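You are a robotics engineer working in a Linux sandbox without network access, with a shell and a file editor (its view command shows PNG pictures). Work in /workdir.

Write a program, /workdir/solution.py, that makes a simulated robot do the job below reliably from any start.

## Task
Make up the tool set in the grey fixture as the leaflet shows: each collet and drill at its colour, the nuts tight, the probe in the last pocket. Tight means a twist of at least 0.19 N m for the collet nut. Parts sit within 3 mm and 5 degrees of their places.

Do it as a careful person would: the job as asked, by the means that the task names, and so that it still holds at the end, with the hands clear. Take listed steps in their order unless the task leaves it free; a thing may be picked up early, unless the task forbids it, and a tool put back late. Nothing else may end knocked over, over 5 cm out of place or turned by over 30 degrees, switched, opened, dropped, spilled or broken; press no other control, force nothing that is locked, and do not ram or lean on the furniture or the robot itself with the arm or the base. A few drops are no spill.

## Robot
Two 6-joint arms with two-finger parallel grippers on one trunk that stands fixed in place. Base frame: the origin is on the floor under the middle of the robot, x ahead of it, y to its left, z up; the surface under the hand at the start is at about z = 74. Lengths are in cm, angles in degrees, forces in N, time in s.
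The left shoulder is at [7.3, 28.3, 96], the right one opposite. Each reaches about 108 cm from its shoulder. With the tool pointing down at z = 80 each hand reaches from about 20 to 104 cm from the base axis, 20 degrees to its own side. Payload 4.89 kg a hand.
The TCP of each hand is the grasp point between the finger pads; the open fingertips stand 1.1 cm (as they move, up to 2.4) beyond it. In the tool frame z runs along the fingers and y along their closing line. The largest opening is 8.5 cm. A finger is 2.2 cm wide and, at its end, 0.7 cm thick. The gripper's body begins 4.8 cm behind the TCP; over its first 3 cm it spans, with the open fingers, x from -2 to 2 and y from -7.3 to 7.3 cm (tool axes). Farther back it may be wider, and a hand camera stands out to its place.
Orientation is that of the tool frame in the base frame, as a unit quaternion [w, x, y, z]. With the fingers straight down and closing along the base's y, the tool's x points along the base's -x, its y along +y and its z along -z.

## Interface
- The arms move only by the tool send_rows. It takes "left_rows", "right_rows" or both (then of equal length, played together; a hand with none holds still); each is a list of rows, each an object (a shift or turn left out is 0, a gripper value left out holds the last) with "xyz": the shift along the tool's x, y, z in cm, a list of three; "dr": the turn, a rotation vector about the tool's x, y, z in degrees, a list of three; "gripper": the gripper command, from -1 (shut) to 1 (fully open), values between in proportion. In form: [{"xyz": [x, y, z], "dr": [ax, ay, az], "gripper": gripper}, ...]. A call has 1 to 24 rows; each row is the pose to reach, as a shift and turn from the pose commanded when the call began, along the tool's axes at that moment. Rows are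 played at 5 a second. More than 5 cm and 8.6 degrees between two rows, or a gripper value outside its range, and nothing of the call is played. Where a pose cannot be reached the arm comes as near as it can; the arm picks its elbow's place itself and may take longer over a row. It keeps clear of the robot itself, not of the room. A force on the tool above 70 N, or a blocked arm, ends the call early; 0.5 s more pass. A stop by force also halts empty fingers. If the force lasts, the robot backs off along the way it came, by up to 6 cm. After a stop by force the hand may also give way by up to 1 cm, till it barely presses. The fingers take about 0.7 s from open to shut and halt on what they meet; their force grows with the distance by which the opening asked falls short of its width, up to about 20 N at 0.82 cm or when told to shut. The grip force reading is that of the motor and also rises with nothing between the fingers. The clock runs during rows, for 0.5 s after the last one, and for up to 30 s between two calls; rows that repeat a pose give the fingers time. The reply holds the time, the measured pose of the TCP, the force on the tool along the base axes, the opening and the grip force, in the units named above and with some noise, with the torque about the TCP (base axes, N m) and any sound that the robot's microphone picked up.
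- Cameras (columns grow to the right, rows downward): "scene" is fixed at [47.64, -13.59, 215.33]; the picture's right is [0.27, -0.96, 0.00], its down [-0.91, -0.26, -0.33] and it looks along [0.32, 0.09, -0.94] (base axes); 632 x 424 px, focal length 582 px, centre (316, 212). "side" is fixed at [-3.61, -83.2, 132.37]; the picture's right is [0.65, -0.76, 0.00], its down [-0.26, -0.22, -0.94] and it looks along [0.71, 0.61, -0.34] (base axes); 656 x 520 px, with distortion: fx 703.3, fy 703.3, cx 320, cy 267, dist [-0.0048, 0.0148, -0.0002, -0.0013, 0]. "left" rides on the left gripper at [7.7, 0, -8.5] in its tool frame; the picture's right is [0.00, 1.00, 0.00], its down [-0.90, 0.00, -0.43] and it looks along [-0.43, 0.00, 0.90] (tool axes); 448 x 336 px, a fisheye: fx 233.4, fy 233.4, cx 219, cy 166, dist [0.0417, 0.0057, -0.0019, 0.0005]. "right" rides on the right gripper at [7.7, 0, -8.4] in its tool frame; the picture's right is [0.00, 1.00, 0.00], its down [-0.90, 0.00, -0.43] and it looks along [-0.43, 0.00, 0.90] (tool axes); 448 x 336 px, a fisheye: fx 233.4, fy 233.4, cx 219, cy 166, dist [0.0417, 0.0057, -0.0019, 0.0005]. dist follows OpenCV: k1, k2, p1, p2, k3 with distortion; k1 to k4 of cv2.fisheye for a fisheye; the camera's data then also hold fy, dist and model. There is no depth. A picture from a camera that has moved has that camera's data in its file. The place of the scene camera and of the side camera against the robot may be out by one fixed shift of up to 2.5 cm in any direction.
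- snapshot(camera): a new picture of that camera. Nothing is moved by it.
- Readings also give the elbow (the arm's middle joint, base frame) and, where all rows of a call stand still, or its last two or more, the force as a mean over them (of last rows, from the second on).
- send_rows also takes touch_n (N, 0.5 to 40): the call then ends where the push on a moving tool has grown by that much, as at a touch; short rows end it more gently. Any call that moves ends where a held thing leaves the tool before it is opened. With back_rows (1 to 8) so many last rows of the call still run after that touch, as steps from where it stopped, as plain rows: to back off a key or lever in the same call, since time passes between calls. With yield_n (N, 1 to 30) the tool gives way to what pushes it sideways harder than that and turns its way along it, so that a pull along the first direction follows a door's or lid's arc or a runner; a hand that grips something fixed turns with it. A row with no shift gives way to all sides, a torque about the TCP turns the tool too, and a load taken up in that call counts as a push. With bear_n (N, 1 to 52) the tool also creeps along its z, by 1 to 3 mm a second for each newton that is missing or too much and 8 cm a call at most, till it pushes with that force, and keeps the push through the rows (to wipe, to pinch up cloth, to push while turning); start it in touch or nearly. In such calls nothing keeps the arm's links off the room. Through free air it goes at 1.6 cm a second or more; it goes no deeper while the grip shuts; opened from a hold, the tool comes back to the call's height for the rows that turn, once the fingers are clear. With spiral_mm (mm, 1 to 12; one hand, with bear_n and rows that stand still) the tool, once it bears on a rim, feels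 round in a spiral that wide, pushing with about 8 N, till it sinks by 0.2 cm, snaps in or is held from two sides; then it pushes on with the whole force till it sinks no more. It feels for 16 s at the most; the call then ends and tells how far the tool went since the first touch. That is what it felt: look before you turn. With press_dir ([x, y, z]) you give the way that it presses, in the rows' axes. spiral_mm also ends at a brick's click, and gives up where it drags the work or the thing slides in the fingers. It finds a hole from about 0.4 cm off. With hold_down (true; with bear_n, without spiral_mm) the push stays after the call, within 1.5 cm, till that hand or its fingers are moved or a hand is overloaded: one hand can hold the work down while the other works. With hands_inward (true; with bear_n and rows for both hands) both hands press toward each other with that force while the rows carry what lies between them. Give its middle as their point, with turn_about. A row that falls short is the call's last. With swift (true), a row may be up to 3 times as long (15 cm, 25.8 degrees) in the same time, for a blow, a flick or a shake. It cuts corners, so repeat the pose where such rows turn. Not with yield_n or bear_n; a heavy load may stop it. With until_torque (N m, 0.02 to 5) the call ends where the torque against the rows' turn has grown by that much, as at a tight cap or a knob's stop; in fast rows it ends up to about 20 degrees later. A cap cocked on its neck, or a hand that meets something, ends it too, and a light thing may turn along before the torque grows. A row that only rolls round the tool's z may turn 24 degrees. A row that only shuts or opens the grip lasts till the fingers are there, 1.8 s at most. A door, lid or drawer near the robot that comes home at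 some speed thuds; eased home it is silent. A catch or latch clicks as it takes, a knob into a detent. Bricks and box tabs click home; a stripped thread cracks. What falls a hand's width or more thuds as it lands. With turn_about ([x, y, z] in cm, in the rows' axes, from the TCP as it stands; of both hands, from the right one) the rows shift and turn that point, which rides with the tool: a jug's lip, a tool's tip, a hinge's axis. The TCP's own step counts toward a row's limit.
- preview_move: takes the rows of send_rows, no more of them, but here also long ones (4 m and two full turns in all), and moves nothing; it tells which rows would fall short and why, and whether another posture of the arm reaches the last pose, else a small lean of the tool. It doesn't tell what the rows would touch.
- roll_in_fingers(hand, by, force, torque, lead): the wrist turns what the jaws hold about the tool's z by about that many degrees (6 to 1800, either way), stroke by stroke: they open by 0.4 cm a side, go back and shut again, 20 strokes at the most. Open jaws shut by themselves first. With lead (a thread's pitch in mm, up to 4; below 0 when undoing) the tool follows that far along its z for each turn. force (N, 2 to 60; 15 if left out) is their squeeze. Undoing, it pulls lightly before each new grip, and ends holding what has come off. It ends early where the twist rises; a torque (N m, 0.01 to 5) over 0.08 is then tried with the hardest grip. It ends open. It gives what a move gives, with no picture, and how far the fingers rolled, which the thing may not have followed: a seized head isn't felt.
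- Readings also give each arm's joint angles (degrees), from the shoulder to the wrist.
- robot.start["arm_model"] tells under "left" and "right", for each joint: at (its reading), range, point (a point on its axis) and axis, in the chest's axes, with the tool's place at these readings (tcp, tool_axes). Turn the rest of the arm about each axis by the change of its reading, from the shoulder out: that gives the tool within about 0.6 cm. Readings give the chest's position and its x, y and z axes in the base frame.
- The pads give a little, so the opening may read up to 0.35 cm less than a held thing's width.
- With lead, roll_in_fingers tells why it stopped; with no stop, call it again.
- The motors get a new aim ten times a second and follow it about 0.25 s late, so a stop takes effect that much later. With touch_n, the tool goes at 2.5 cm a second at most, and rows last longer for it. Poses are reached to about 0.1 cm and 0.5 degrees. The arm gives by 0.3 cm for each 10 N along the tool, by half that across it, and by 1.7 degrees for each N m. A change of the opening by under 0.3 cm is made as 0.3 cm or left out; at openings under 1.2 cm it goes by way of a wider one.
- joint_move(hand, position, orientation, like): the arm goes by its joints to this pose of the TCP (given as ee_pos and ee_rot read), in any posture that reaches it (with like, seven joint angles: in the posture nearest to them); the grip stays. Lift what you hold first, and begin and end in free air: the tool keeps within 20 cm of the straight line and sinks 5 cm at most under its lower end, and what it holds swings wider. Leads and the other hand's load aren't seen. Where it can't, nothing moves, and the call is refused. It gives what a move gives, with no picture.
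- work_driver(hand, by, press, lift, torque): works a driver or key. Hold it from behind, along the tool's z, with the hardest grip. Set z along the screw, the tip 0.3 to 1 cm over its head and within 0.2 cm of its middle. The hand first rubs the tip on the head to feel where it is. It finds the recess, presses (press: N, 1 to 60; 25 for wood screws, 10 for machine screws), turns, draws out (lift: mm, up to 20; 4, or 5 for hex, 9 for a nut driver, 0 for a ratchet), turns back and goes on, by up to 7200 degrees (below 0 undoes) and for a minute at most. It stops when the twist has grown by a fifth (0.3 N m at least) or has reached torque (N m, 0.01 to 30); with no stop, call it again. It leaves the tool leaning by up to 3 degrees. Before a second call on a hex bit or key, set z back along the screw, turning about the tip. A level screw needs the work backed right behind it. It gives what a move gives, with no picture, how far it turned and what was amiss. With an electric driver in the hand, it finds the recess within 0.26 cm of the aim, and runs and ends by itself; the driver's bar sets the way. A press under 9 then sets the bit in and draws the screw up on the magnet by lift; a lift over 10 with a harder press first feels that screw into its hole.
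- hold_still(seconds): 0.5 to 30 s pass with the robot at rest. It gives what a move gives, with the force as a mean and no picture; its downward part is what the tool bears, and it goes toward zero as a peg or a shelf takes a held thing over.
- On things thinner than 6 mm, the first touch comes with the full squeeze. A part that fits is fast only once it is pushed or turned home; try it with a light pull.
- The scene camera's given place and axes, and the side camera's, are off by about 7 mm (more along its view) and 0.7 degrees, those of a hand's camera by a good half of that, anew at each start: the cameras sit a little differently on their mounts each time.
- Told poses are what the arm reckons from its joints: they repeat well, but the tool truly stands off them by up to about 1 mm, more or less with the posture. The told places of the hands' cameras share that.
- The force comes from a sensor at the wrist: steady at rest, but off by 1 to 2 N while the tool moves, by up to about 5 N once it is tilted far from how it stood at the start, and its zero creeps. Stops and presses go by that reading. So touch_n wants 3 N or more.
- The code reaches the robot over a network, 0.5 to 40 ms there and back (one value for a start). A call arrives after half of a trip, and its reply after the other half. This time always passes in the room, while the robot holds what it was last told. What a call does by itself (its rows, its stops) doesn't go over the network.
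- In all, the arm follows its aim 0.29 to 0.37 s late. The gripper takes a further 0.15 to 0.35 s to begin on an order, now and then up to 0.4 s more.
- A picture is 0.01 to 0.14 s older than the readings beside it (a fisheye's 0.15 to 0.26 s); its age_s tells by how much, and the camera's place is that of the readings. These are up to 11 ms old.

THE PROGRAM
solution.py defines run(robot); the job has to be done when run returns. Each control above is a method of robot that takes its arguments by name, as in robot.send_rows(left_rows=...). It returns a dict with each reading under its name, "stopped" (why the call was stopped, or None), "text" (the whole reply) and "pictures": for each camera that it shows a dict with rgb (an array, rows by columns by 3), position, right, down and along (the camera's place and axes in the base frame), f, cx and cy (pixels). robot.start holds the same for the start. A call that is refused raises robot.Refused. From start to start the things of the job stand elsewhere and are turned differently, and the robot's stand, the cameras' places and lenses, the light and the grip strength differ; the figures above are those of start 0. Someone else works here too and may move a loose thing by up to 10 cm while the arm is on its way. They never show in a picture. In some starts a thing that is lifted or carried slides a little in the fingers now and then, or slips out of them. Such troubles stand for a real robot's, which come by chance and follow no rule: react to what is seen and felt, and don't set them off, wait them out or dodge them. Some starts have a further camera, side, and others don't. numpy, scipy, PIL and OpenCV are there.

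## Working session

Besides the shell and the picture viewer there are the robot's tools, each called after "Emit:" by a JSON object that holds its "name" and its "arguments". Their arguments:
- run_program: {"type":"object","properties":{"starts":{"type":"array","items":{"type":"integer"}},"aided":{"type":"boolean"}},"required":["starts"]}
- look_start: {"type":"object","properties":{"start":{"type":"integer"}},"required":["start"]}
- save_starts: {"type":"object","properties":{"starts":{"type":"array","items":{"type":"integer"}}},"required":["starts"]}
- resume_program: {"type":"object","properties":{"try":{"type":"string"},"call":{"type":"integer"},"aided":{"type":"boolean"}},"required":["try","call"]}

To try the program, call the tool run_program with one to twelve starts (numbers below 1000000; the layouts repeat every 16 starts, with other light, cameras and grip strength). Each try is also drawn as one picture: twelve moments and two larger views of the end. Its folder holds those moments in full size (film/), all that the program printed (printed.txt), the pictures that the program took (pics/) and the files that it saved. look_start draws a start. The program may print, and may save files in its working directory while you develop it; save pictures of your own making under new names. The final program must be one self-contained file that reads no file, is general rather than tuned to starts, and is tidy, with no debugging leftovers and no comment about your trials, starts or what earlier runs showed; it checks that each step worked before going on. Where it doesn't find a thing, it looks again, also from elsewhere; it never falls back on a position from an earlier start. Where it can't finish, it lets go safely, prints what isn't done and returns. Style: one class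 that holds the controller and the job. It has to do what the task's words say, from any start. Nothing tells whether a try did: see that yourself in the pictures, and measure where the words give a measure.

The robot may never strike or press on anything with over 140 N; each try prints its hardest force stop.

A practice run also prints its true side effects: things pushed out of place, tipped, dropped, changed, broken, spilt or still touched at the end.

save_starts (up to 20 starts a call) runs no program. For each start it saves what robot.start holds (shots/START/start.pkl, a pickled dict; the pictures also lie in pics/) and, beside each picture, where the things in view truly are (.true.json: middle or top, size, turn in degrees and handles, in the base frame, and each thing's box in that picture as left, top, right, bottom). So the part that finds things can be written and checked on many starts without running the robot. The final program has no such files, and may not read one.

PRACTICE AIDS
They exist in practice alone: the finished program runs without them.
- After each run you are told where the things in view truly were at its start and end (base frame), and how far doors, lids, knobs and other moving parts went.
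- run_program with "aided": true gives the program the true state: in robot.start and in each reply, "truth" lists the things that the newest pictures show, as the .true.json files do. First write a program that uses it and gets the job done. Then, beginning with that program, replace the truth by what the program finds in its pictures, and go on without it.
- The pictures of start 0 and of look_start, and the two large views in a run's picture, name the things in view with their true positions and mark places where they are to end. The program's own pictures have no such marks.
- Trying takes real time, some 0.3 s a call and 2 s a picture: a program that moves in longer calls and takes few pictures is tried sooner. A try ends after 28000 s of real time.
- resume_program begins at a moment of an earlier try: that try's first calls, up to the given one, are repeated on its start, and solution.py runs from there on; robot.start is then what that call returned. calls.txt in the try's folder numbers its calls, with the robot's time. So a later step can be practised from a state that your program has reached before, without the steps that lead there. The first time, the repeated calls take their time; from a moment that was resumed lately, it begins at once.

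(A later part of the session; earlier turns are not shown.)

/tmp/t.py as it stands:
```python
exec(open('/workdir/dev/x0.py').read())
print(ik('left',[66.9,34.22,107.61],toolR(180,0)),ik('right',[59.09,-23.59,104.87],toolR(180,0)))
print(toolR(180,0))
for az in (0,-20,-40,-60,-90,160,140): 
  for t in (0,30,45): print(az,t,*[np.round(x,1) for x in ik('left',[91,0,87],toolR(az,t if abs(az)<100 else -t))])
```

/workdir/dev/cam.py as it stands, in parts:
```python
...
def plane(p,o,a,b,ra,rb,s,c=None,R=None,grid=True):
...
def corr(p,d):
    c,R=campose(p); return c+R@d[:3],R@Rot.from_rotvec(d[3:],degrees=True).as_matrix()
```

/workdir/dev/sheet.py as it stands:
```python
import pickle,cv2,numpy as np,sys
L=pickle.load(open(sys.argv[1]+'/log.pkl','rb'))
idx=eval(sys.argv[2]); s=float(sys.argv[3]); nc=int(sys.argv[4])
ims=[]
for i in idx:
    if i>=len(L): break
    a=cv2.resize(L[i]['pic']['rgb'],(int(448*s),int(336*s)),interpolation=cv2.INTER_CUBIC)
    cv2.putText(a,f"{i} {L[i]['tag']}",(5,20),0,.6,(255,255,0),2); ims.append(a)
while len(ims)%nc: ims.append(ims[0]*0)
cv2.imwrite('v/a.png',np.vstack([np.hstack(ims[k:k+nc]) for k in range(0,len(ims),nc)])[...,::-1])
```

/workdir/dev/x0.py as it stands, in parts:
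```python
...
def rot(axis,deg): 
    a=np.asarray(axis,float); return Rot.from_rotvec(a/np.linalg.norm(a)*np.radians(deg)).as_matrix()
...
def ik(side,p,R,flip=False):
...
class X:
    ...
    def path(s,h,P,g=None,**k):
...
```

View /workdir/v/all0.png

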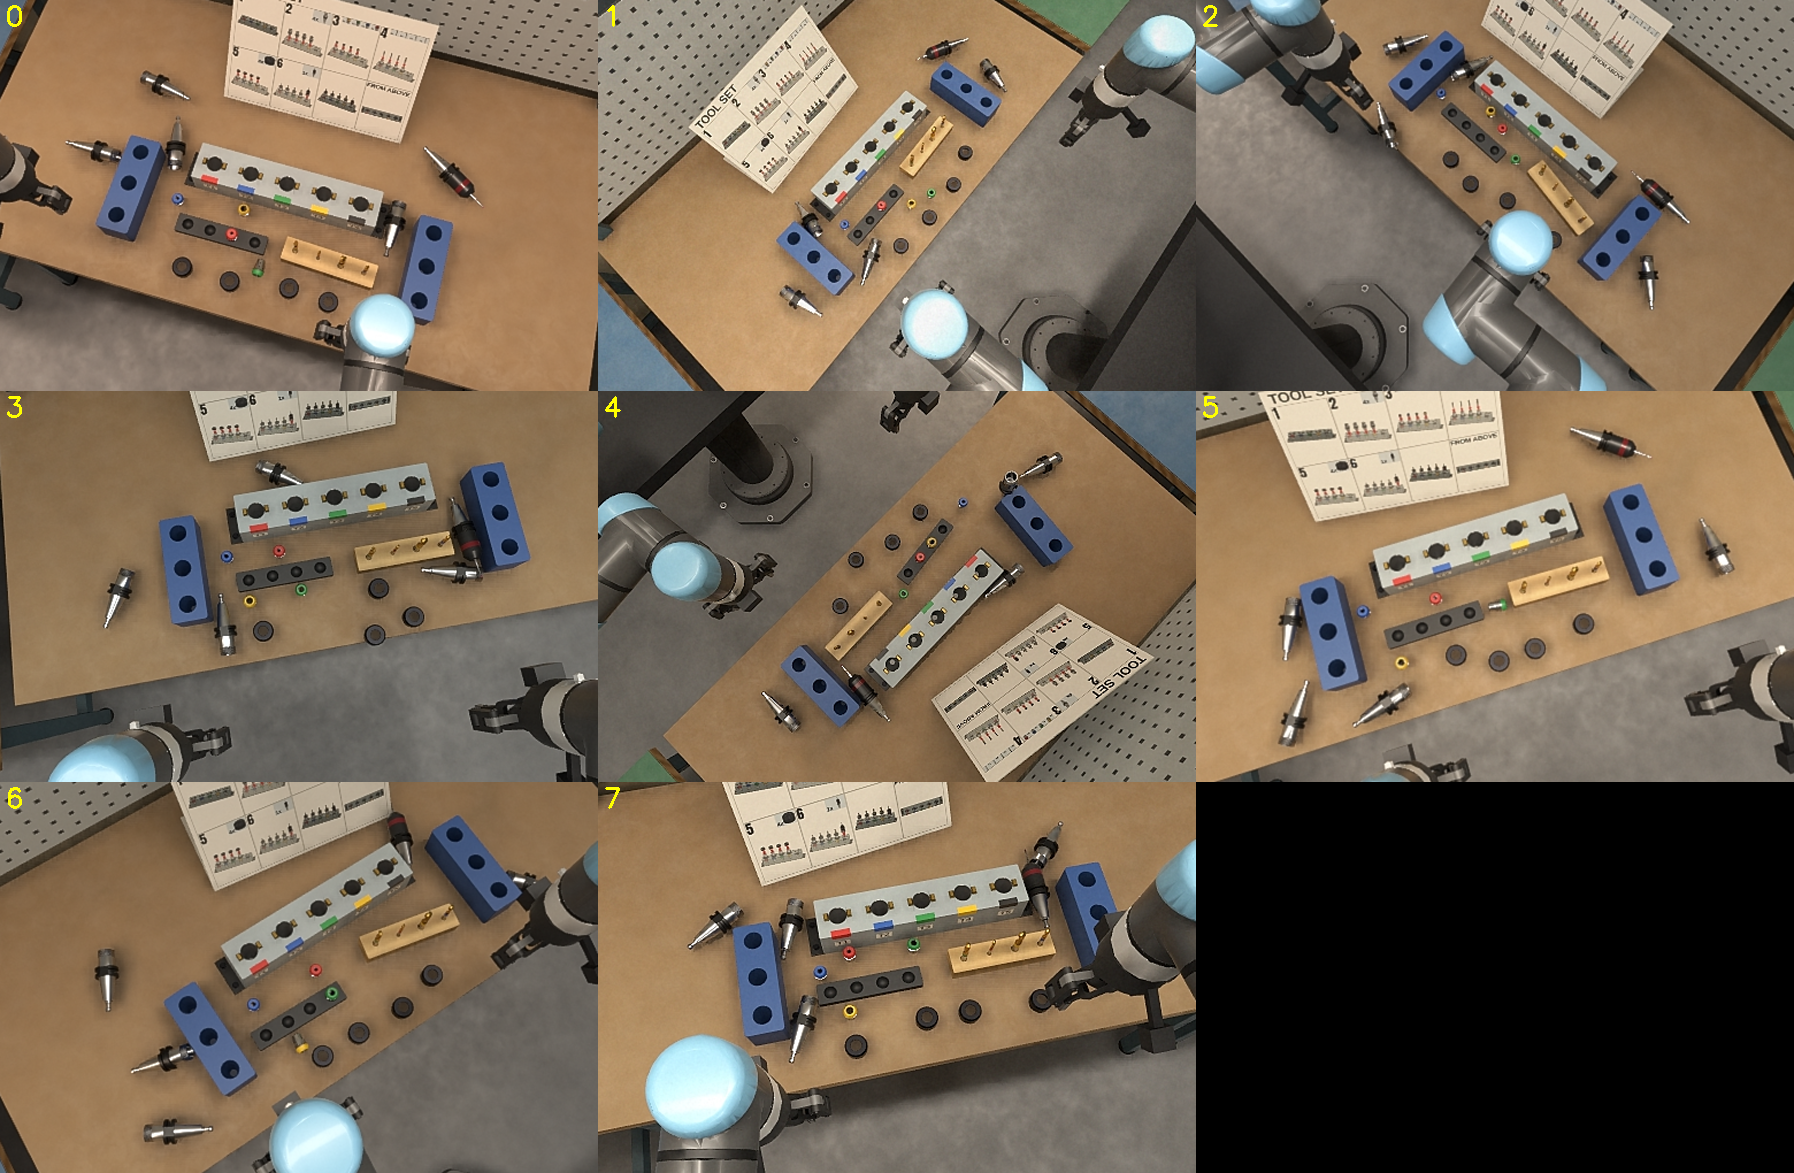

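View /workdir/v/all1.png

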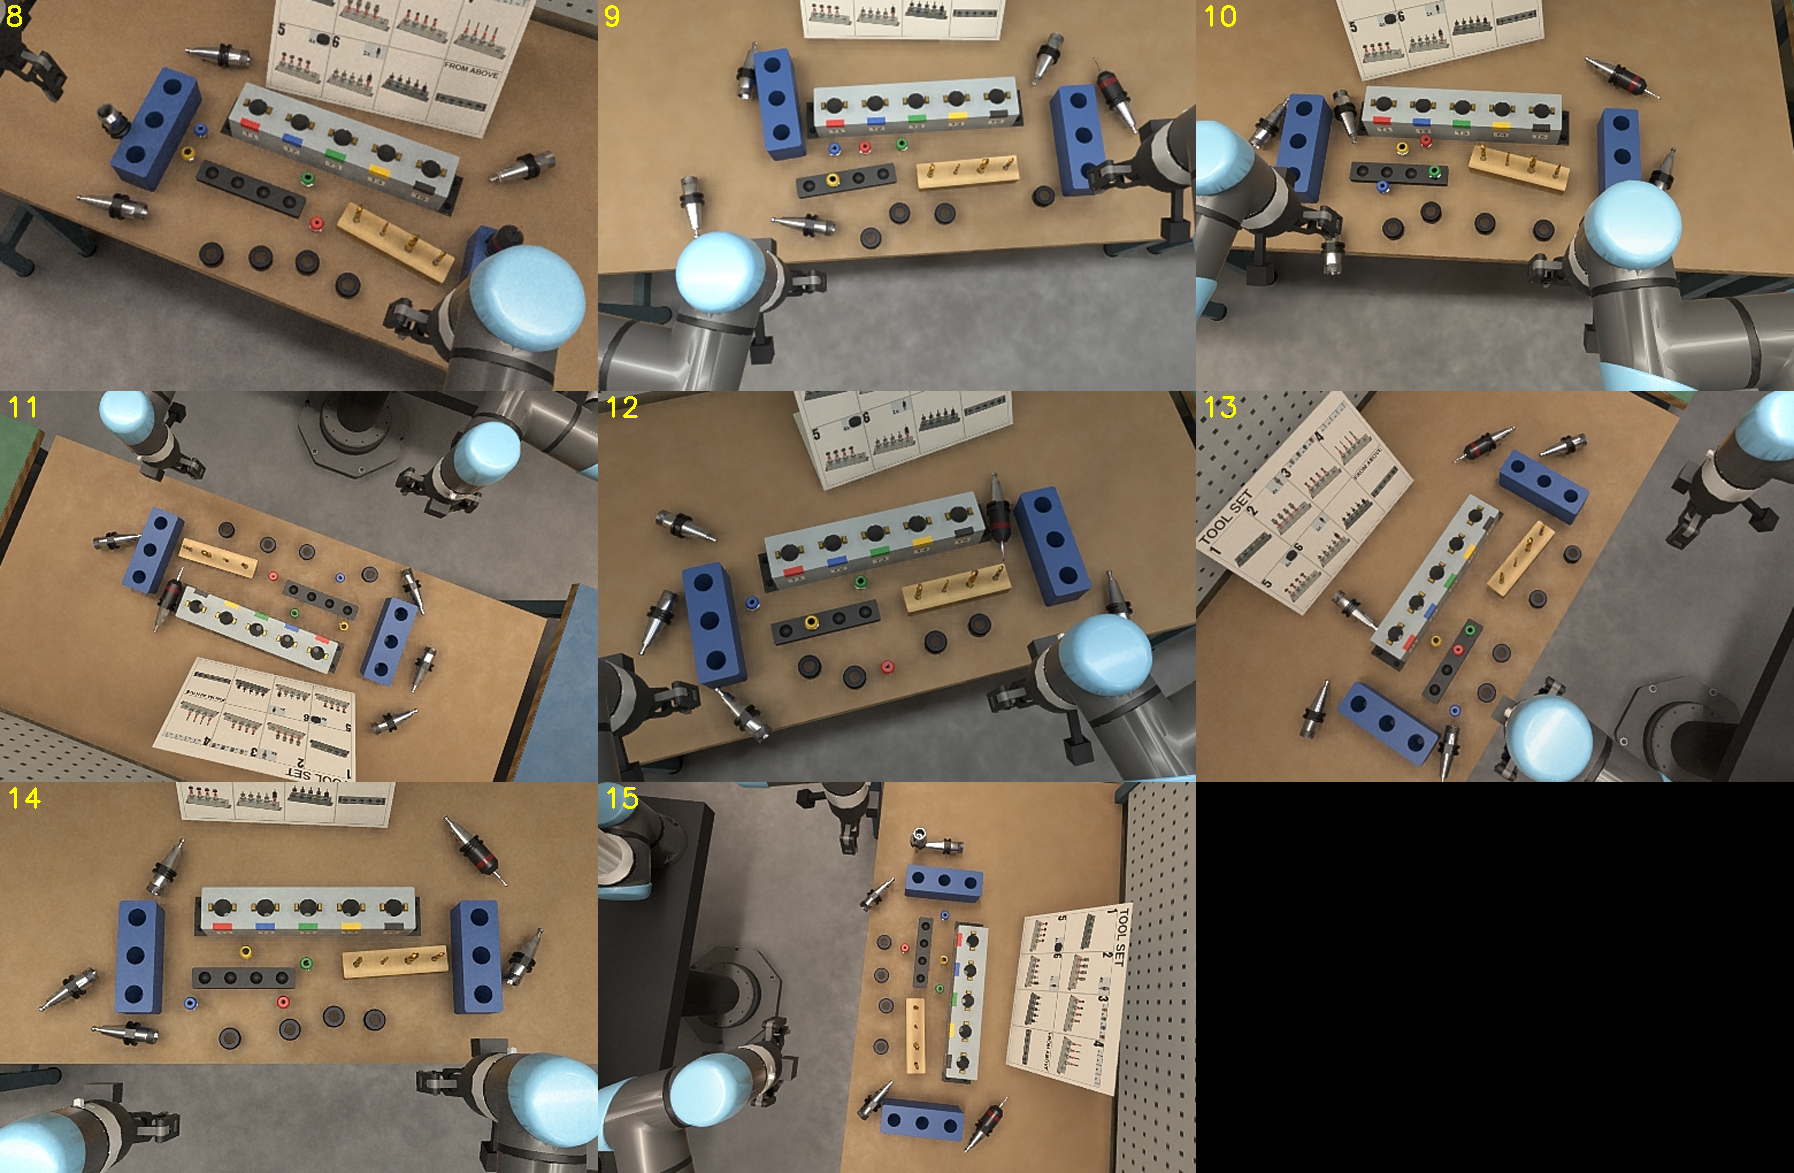

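```bash
cd /workdir; python3 dev/sheet.py runs/005_start3 "range(20)" 1 4; cp v/a.png v/b.png; python3 dev/sheet.py runs/006_start0 "range(7)" 1.4 3; python3 - <<'E'
import pickle,numpy as np
L=pickle.load(open('runs/005_start3/log.pkl','rb'))
for l in L: print(l['tag'],l['cam'],np.round(l['pic']['position'],1),np.round(l['pic']['along'],2))
print({k:v for k,v in L[1]['pic'].items() if k!='rgb'})
E
```

```text
fix left [ 73.5   3.5 101.1] [ 0.7  -0.12 -0.7 ]
fix left [ 86.8  -2.3 107.6] [ 0.24  0.09 -0.97]
fix left [9.330e+01 1.000e-01 1.085e+02] [-0.01 -0.   -1.  ]
survey left [ 96.   15.7 107.5] [ 0.15  0.07 -0.99]
survey left [ 77.8  17.3 108. ] [ 0.04  0.02 -1.  ]
survey left [ 77.8  -0.7 107.9] [ 0.04  0.02 -1.  ]
fix right [ 73.5 -39.5 101. ] [ 0.7   0.12 -0.7 ]
fix right [ 87.6 -53.2 104.2] [ 0.2   0.54 -0.81]
fix right [ 94.1 -42.5 109.3] [-0.03  0.09 -1.  ]
fix right [ 86.8 -35.6 107.6] [ 0.24 -0.09 -0.97]
fix right [ 93.4 -38.1 108.4] [-0.  0. -1.]
survey right [ 96.1 -35.7 107.4] [ 0.15 -0.07 -0.99]
survey right [ 96.1 -53.7 107.4] [ 0.15 -0.07 -0.99]
survey right [ 77.8 -73.4 108. ] [ 0.04 -0.01 -1.  ]
survey right [ 77.8 -36.4 107.9] [ 0.04 -0.02 -1.  ]
scene scene [ 60.9 -14.3 178.8] [ 0.2  -0.03 -0.98]
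{'position': array([ 86.8 ,  -2.34, 107.62]), 'right': array([ 0.3408, -0.9401, -0.004 ]), 'down': array([-0.91  , -0.3288, -0.2527]), 'along': array([ 0.2363,  0.0898, -0.9676]), 'f': 233.4, 'cx': 219.0, 'cy': 166.0, 'fy': 233.4, 'dist': array([ 0.0417,  0.0057, -0.0019,  0.0005]), 'model': 'fisheye', 'age_s': 0.26}
```

View /workdir/v/b.png

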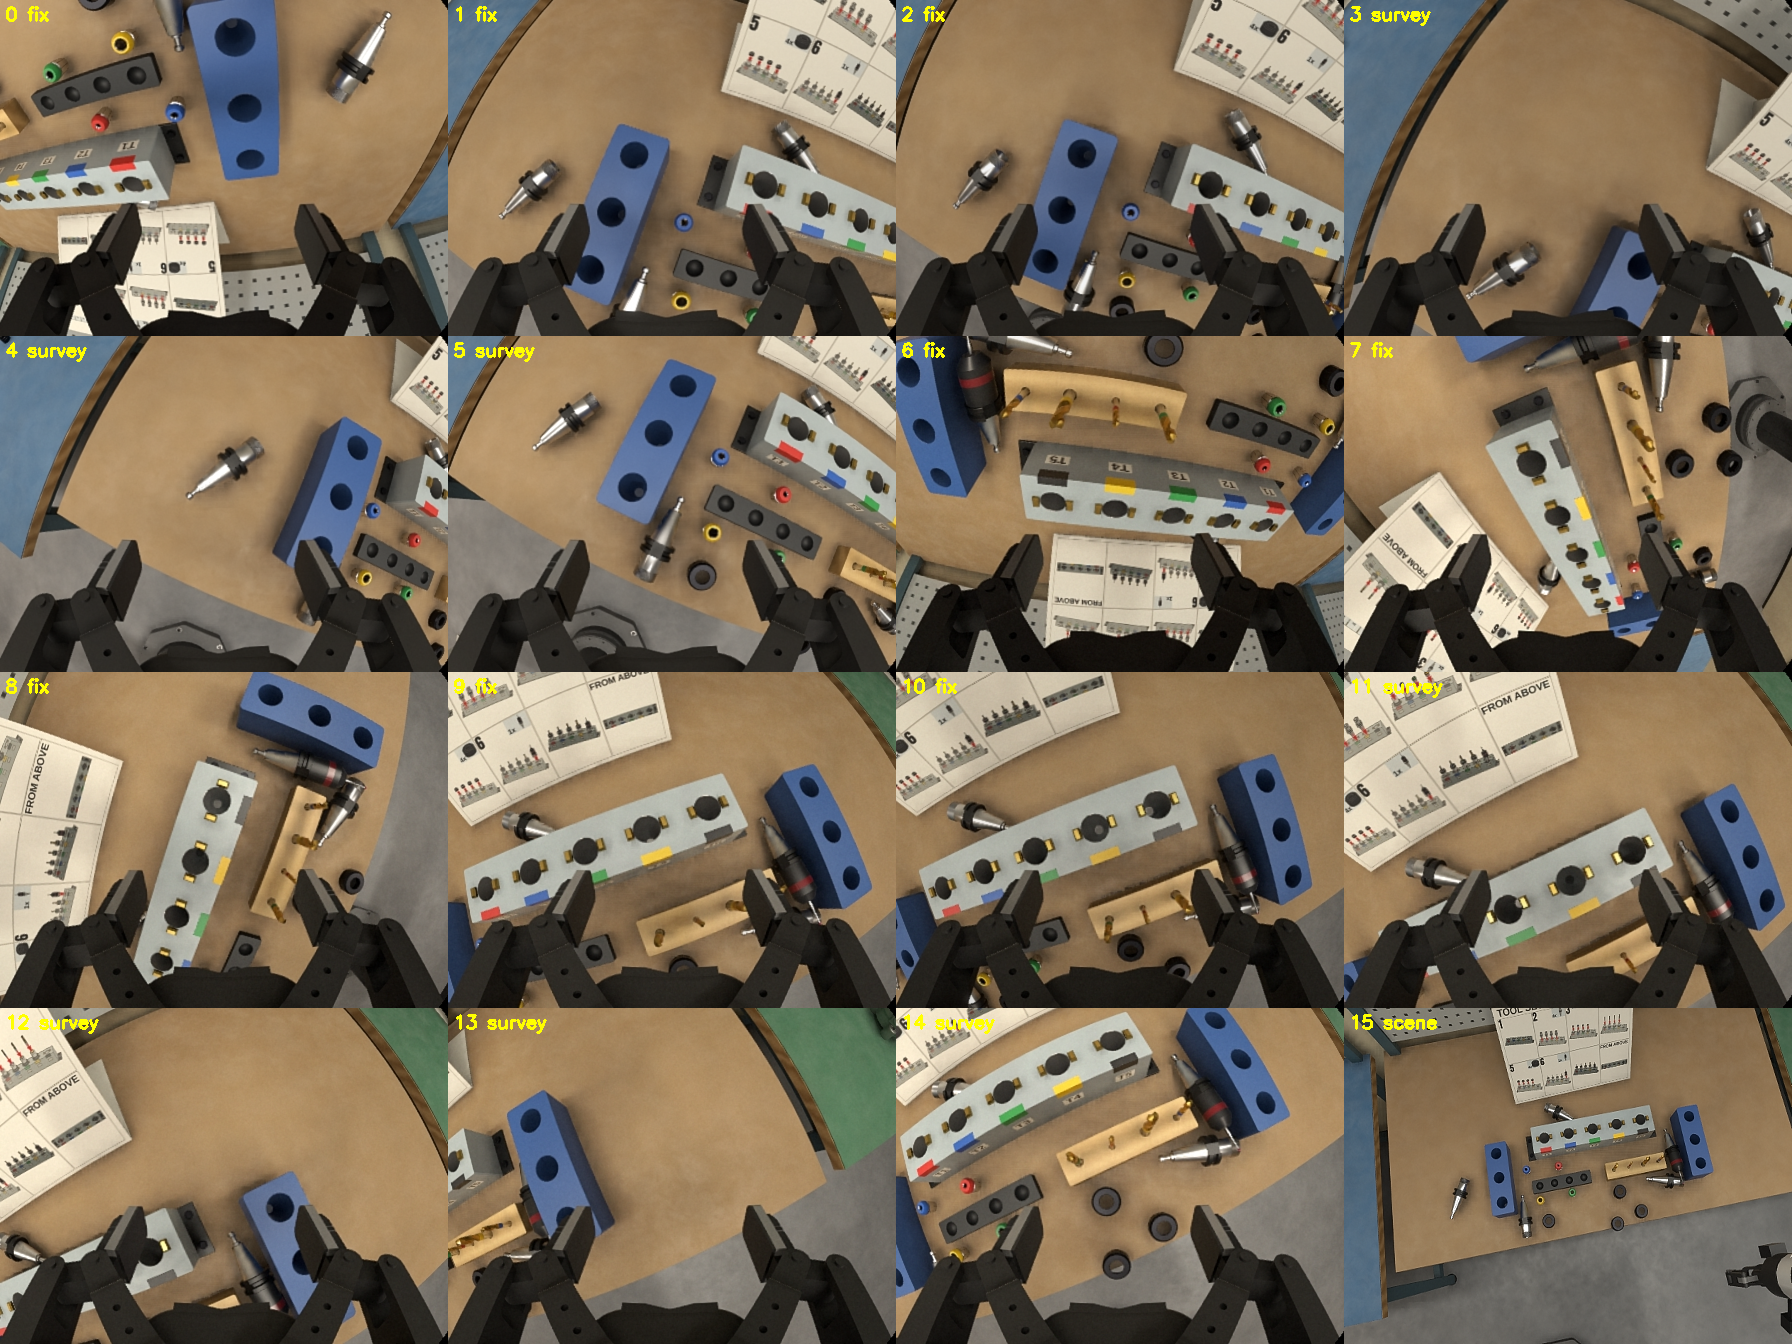

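View /workdir/v/a.png

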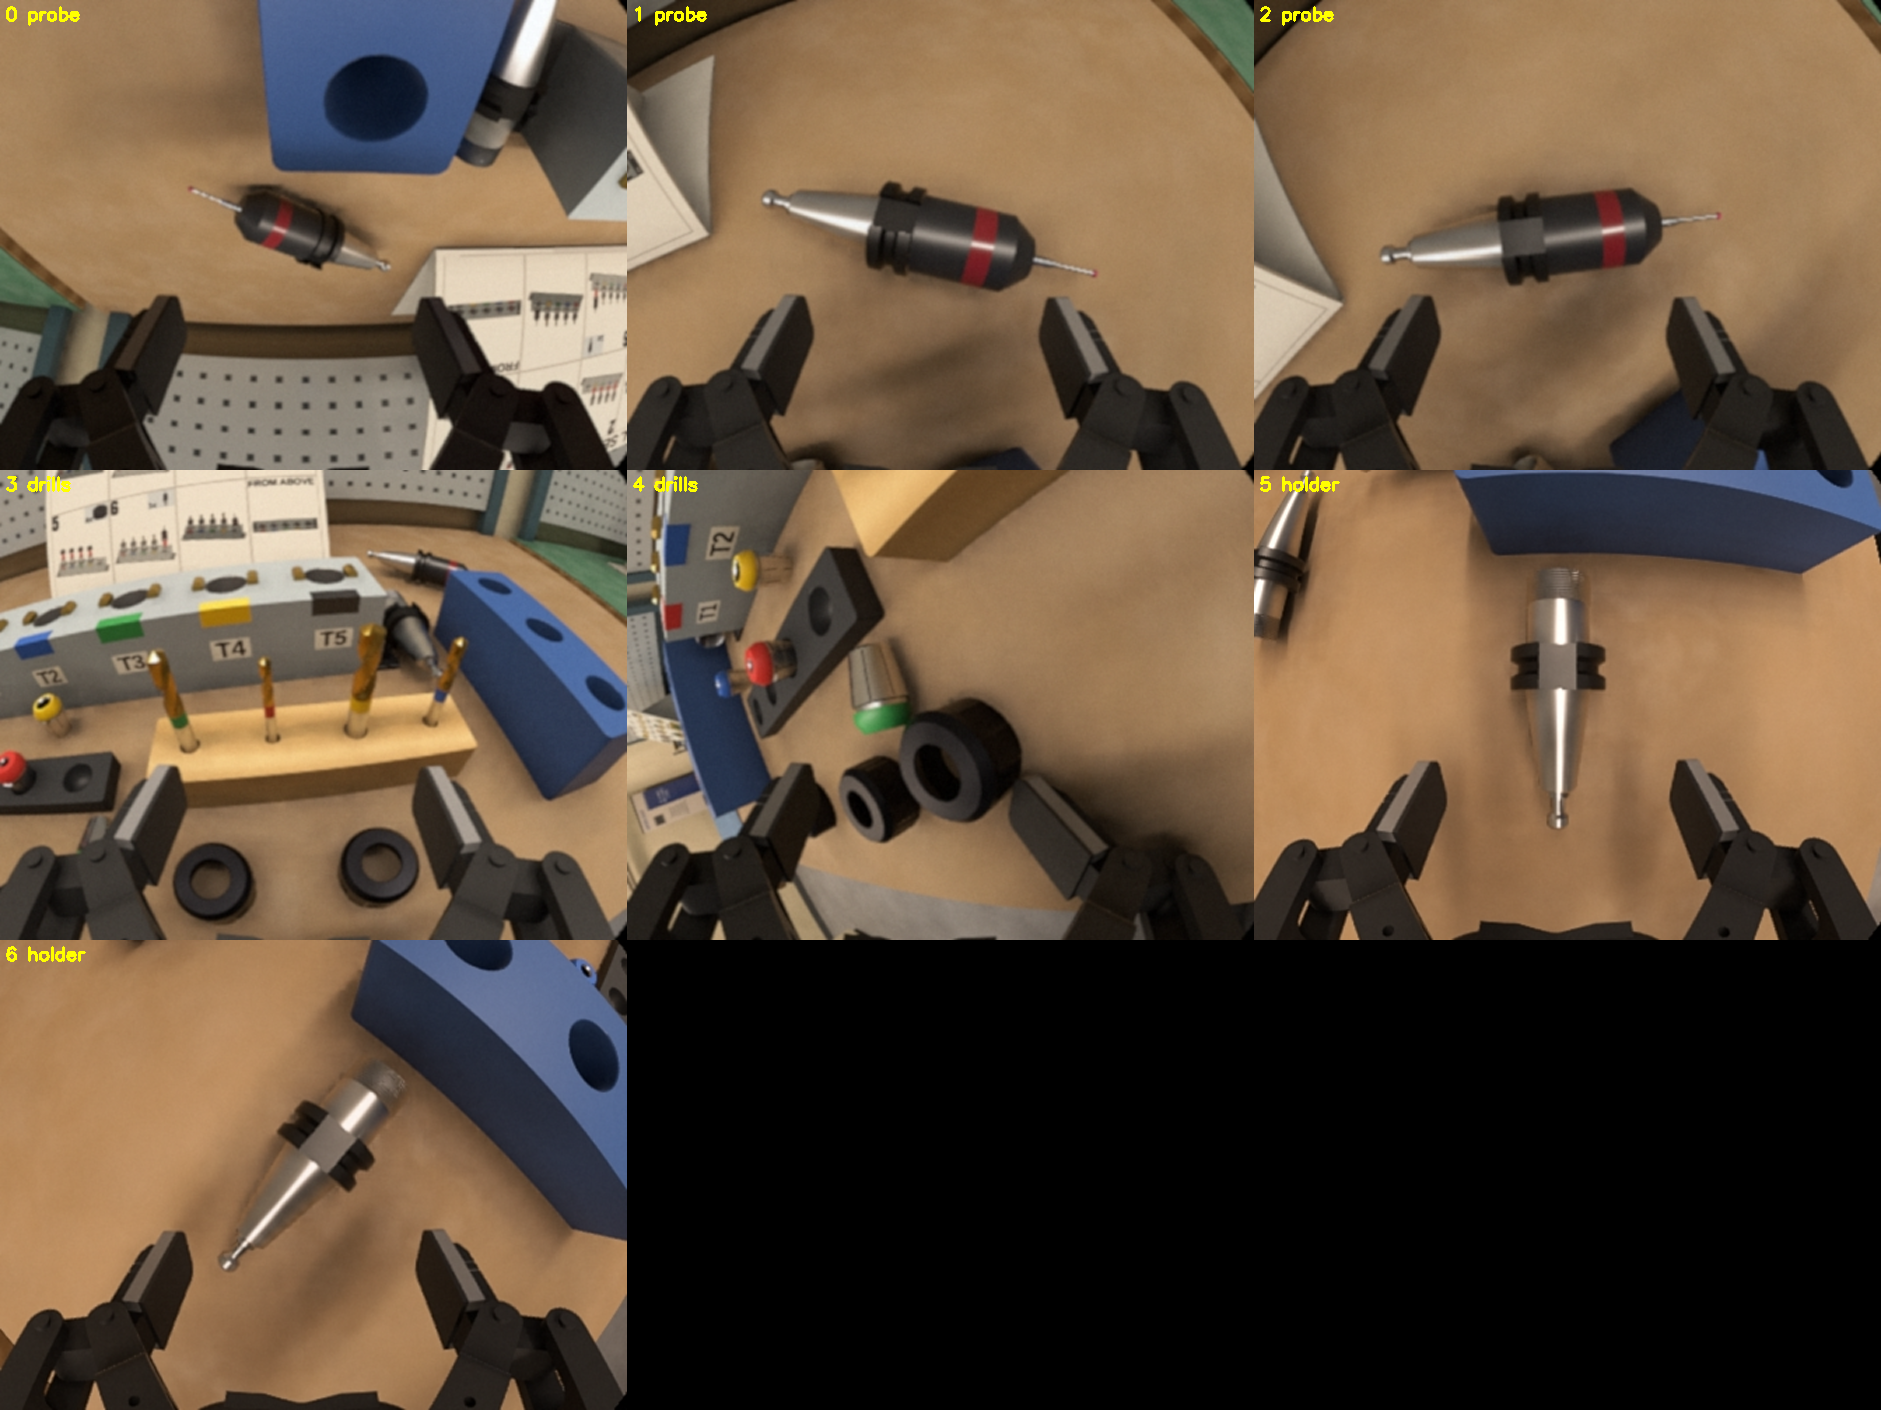

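```bash
cd /workdir; python3 - <<'E'
import pickle,numpy as np,sys,cv2
sys.path.insert(0,'dev')
from cam import *
np.set_printoptions(linewidth=200,suppress=True,precision=2)
C=pickle.load(open('dev/cal.pkl','rb'))
for k,v in C.items(): print(k,v)
# profile measuring: rectify close-ups on the axis plane
L=pickle.load(open('runs/006_start0/log.pkl','rb'))
for l in L: print(l['tag'],l['cam'],l['pic']['position'])
def rect(l,o,ang,ra,rb,s):
    c,R=corr(l['pic'],C[0,l['cam']][:6]); a=np.array([np.cos(np.radians(ang)),np.sin(np.radians(ang)),0]); b=np.array([a[1],-a[0],0])
    return plane(l['pic'],o,a,b,ra,rb,s,c,R)
a=rect(L[2],[103.5,-37.5,76.2],0,(-11,11),(-11,11),40); b=rect(L[5],[87.5,41.2,76.2],0,(-11,11),(-11,11),40)
cv2.imwrite('v/a.png',np.hstack([a,b])[...,::-1])
E
```

```text
(0, 'left') [ 0.22  0.02  0.45  0.26 -0.13  0.43 90.05 -2.96 81.52 -0.08  8.    1.67 20.01 -4.01  3.99]
(0, 'right') [ 0.24 -0.22  0.73 -0.3   0.17 -0.25 90.04 -2.92 81.47 -0.05  8.01  1.65 20.03 -4.02  4.  ]
(1, 'left') [ 0.19  0.27  0.32 -0.11  0.08 -0.38 95.03  2.05 81.39  0.02  8.    1.68 20.   -4.    3.99]
(1, 'right') [ 0.04  0.27 -0.4   0.17  0.09  0.28 94.97  2.01 81.51  0.05  7.99  1.65 20.02 -4.03  4.03]
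(4, 'left') [-0.07  0.   -0.82 -0.5   0.25  0.18 94.89  1.98 81.55 -0.12  8.01  1.69 20.   -3.99  3.99]
(4, 'right') [-0.03 -0.06 -0.2   0.27  0.31 -0.01 95.01  2.05 81.54 -0.03  8.01  1.68 20.01 -4.    3.99]
(6, 'left') [ 0.37  0.05  0.25  0.16  0.1  -0.23 89.94 -3.06 81.56 -0.05  8.01  1.65 20.02 -4.01  3.99]
(6, 'right') [ 0.06  0.22 -0.52 -0.01 -0.1   0.05 90.   -2.99 81.49  0.03  7.99  1.68 19.99 -4.    3.99]
(7, 'left') [ 0.3  -0.29  0.13  0.01 -0.22  0.1  90.04 -7.96 81.57 -0.03  8.    1.68 20.02 -4.01  4.  ]
(7, 'right') [-0.01 -0.06 -0.41  0.09  0.12 -0.57 89.89 -7.98 81.44  0.04  7.99  1.66 20.01 -4.01  4.  ]
(8, 'left') [ 0.17 -0.26 -0.71 -0.7  -0.21  0.01 90.03 -3.   81.49 -0.01  8.    1.67 20.01 -4.01  4.  ]
(8, 'right') [-0.14  0.03 -1.51 -0.16  0.26 -0.24 89.94 -2.93 81.6   0.02  8.01  1.67 20.02 -4.    4.  ]
probe right [ 82.04 -37.52  90.92]
probe right [ 98.13 -35.6   92.21]
probe right [102.44 -36.68  93.13]
drills right [ 64.91 -12.8   92.81]
drills right [ 70.02 -11.89  83.98]
holder left [87.5  41.06 92.22]
holder left [87.65 41.14 92.23]
held left [87.47 29.59 85.74]
held left [87.56 29.55 95.46]
held left [ 62.27  16.39 108.01]
held left [ 82.27  16.82 107.58]
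top left [ 90.16  12.88 103.12]
top left [78.57 19.71 97.67]
```

View /workdir/v/a.png

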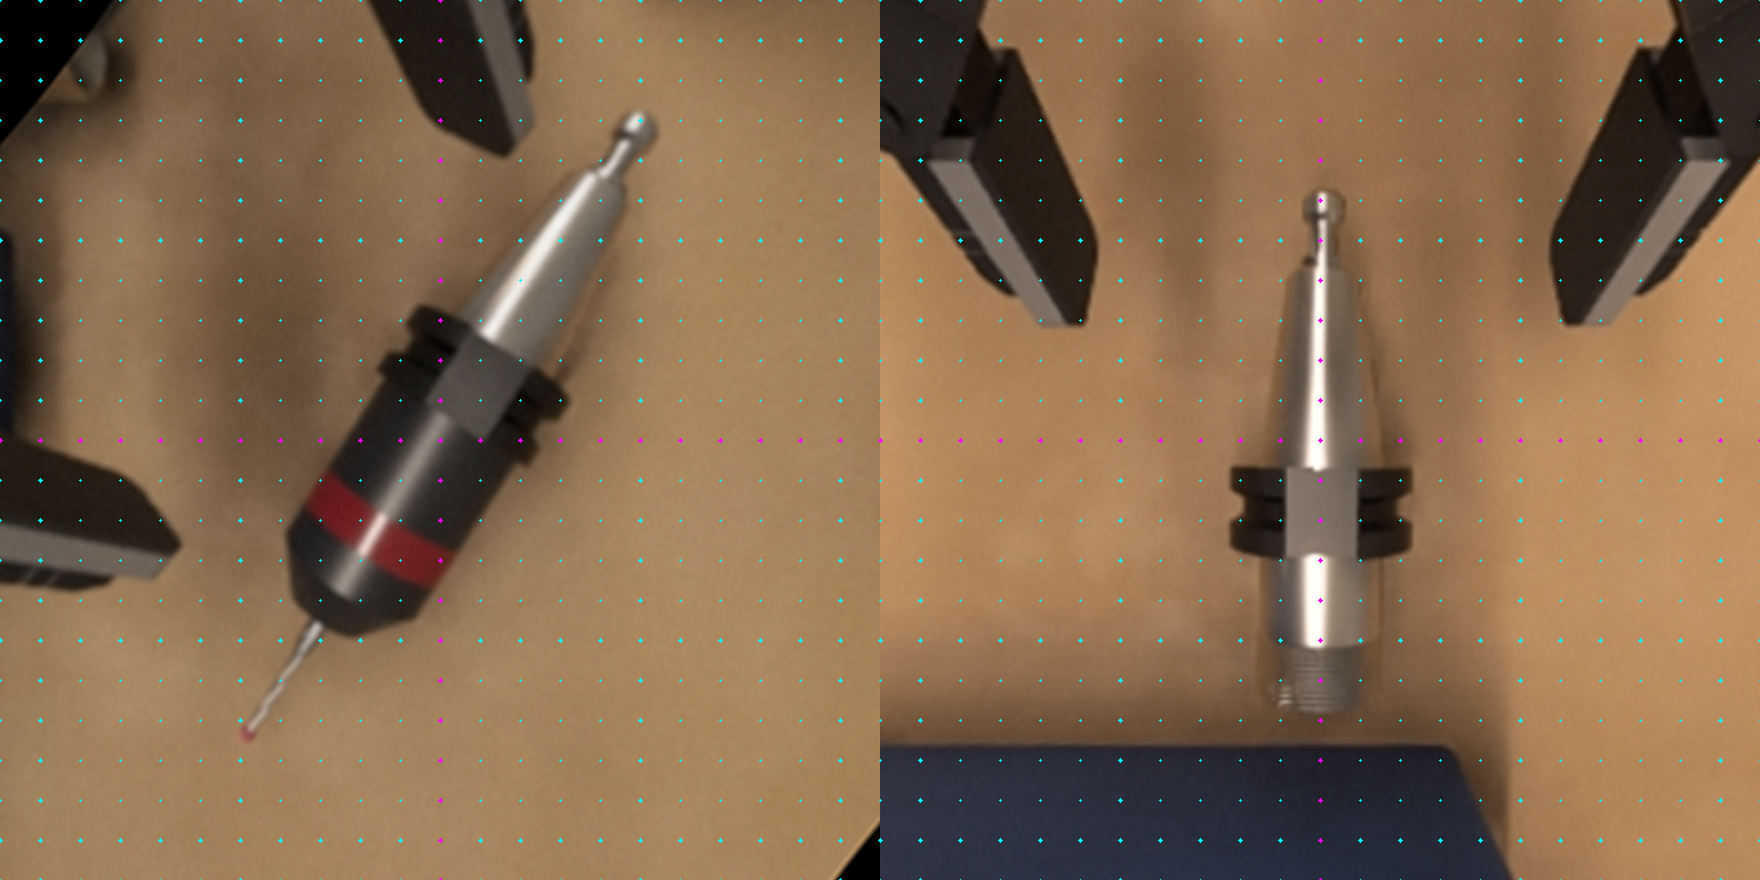

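```bash
mkdir -p /workdir/dev/src; cd /workdir/dev/src; cat > a_head.py <<'E'
"""Make up the tool set as the leaflet shows: holders, collets, drills, nuts and, last, the probe.

The hand cameras are calibrated on the fixture and find every thing by fitting its outline to their
pictures. Grasps and paths are searched against the things found, and each step is checked by sight
or by feel. Lengths are in cm, angles in degrees, forces in N and torques in N m.
"""
import itertools
from functools import lru_cache
from types import SimpleNamespace as Record

import cv2
import numpy as np
from scipy.spatial.transform import Rotation

X, Y, UP = np.eye(3)
SIDE = {"left": 1, "right": -1}
TABLE = 74.0
OPEN = 8.5
LENS = np.array([7.68, 0.0, -8.43])
LENS_AXES = np.array([[0, 1, 0], [-0.9025, 0, -0.4308], [-0.4308, 0, 0.9025]]).T
FAR = 3.0  # clearances beyond this are all alike

E
cat > b_geom.py <<'E'

# ---------------------------------------------------------------------------------- geometry

def norm(v):
    return np.linalg.norm(v, axis=-1)


def unit(v):
    return v / (norm(v)[..., None] + 1e-12)


def dot(a, b):
    return (a * b).sum(-1)


def turn(vector):
    """Rotation matrices for rotation vectors in degrees."""
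    vector = np.asarray(vector, float)
    matrices = Rotation.from_rotvec(vector.reshape(-1, 3), degrees=True).as_matrix()
    return matrices.reshape(vector.shape + (3,))


def yaw(angle):
    return turn(np.multiply.outer(angle, UP))


def turn_between(a, b):
    """The rotation vectors, in the axes of a, that lead from the frames a to the frames b."""
    return Rotation.from_matrix(np.swapaxes(a, -1, -2) @ b).as_rotvec(degrees=True)


def frame(z, x):
    """Frames with the given z axes and their x axes as near to x as they can be."""
    z = unit(np.asarray(z, float))
    y = unit(np.cross(z, x))
    return np.stack(np.broadcast_arrays(np.cross(y, z), y, z), -1)


def heading(angle):
    angle = np.radians(angle)
    return np.stack([np.cos(angle), np.sin(angle), np.zeros_like(angle)], -1)


def apply(rot, v):
    return np.einsum("...ij,...j->...i", rot, v)


def grid(*axes):
    """Every combination of the values, as one flat array for each axis."""
    return [a.ravel() for a in np.meshgrid(*axes, indexing="ij")]


# ------------------------------------------------------------------------------------- arms

UPPER_ARM, FOREARM, WRIST_SIDE, WRIST_DROP, HAND_LENGTH = 42.5, 39.2, 13.35, 10.0, 24.2
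JOINT_RANGE = np.array([[-100, -85, 12, -58, 20, -171], [100, 105, 150, 265, 160, 171]])


def shoulder(hand):
    return np.array([6.0, 42.0 * SIDE[hand], 96.0])


def arm_joints(hand, pos, rot):
    """The joint angles that put the tool at the poses, and whether they are within range."""
    mirror = np.array([1, SIDE[hand], 1])
    x, z = rot[..., 0] * mirror, rot[..., 2] * mirror
    wrist = (pos - shoulder(hand)) * mirror - HAND_LENGTH * z
    offset = np.arcsin(np.minimum(1, WRIST_SIDE / norm(wrist[..., :2])))
    swing = np.degrees(np.arctan2(wrist[..., 1], wrist[..., 0]) + offset)
    out, across = heading(swing), heading(swing + 90)
    drop = -unit(np.cross(across, z))
    far, high = dot(wrist - WRIST_DROP * drop, out), (wrist - WRIST_DROP * drop)[..., 2]
    bend = (far ** 2 + high ** 2 - UPPER_ARM ** 2 - FOREARM ** 2) / (2 * UPPER_ARM * FOREARM)
    elbow = np.arccos(np.clip(bend, -1, 1))
    lift = np.arctan2(far, high) - np.arctan2(FOREARM * np.sin(elbow), UPPER_ARM + FOREARM * np.cos(elbow))
    nod = lift + elbow + np.pi / 2 - np.arctan2(dot(drop, out), drop[..., 2])
    nod = (nod + 1.33) % (2 * np.pi) - 1.33
    sway = np.arccos(np.clip(-dot(z, across), -1, 1))
    roll = np.arctan2(dot(np.cross(drop, x), z), -dot(drop, x))
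    joints = np.degrees(np.stack([-np.radians(swing), lift, elbow, nod, sway, roll], -1))
    return joints, ((joints > JOINT_RANGE[0]) & (joints < JOINT_RANGE[1])).all(-1)


def arm_shape(hand, joints):
    """The tool's poses at the joint angles, and spheres that cover the forearm and the wrist."""
    mirror = np.array([1, SIDE[hand], 1])
    out, across = heading(-joints[..., 0]), heading(90 - joints[..., 0])
    _, lift, elbow, nod, sway, roll = np.moveaxis(np.radians(joints)[..., None], -2, 0)

    def leaning(angle):
        return np.sin(angle) * out + np.cos(angle) * UP

    fore, drop = leaning(lift + elbow), leaning(lift + elbow + np.pi / 2 - nod)
    first = UPPER_ARM * leaning(lift) + FOREARM * fore
    second = first - WRIST_SIDE * across
    wrist = second + WRIST_DROP * drop
    z = np.sin(sway) * np.cross(across, drop) - np.cos(sway) * across
    x = np.sin(roll) * np.cross(z, drop) - np.cos(roll) * drop
    centres = [first - 24 * fore, first - 16 * fore, first - 8 * fore, first, first + 2 * across,
               (first + second) / 2, second, second - 2 * drop, (second + wrist) / 2, wrist, wrist - 2 * z]
    centres = np.stack(centres, -2) * mirror + shoulder(hand)
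    return (wrist + HAND_LENGTH * z) * mirror + shoulder(hand), frame(z * mirror, x * mirror), centres


def finger_tip(opening):
    """How far the fingertips stand beyond the TCP."""
    return np.sqrt(5.75 ** 2 - (opening / 2 - 0.57) ** 2) - 3.3


@lru_cache(maxsize=None)
def hand_spheres(opening):
    """Rows of (x, y, z, radius) in the tool frame that cover the gripper and its camera."""
    pad, tip = opening / 2, finger_tip(opening)
    root, knuckle = tip - 4.45, (6.2, -6.4 - 2.3 * opening / OPEN)
    bars = [((pad + 0.38, tip - 0.38), (pad + 0.38, root + 0.7), (-0.72, 0, 0.72), 0.38, 6),
            ((pad, tip), (pad + 0.75, tip), (-1.1, 0, 1.1), 0.0, 2),
            ((pad + 0.85, tip - 1.1), (pad + 0.85, root), (-0.58, 0.58), 0.52, 5),
            ((pad + 1.5, root - 0.65), (pad + 2.5, root - 0.65), (-0.7, 0.7), 0.7, 2),
            ((pad + 2.5, root - 0.65), knuckle, (0,), 0.9, 5),
            ((pad + 0.75, root), (1.3, -7.75), (-1.3, 1.3), 0.65, 5),
            ((5.0, knuckle[1] - 1), (2.2, -7.0), (0,), 2.0, 2)]
    spheres = [(x, side * y, z, radius) for start, end, xs, radius, count in bars
               for y, z in np.linspace(start, end, count) for x in xs for side in (1, -1)]
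    spheres += [(0, 0, -7.0, 2.0), (8.0, 0, -10.0, 2.6), (5.5, 0, -11.5, 2.0)]
    return np.array(spheres + [(0, 0, z, 4.2) for z in (-11.5, -14.5, -17.5, -20.5)])

E
cd /workdir; cat dev/src/a_head.py dev/src/b_geom.py > /tmp/t.py; cat >> /tmp/t.py <<'E'
import sys; sys.path.insert(0,'dev')
import x0
rng=np.random.default_rng(0)
for h in SIDE:
    q=rng.uniform(JOINT_RANGE[0]*.9+5,JOINT_RANGE[1]*.8,(2000,6)); q[:,1]=rng.uniform(10,70,2000); q[:,2]=rng.uniform(20,90,2000)
    p,R,c=arm_shape(h,q); q2,ok=arm_joints(h,p,R); print(ok.mean(),np.percentile(abs(q2-q).max(1),[50,90,99]))
    print(x0.ik(h,p[0],R[0])[0],q[0])
print(len(hand_spheres(5.0)))
E
python3 /tmp/t.py
```

```text
1.0 [6.21191987e-11 1.23553434e-10 1.73842487e-10]
[ 20.09867841  39.44296874  84.06395947 -42.91603687 108.39337512
 111.87426843] [ 20.09867841  39.44296874  84.06395947 -42.91603687 108.39337512
 111.87426843]
1.0 [6.36291020e-11 1.27401023e-10 1.81944557e-10]
[-35.66820791  39.7475557   57.82816548 160.0937113  113.28541074
  65.55894459] [-35.66820791  39.7475557   57.82816548 160.0937113  113.28541074
  65.55894459]
117
```

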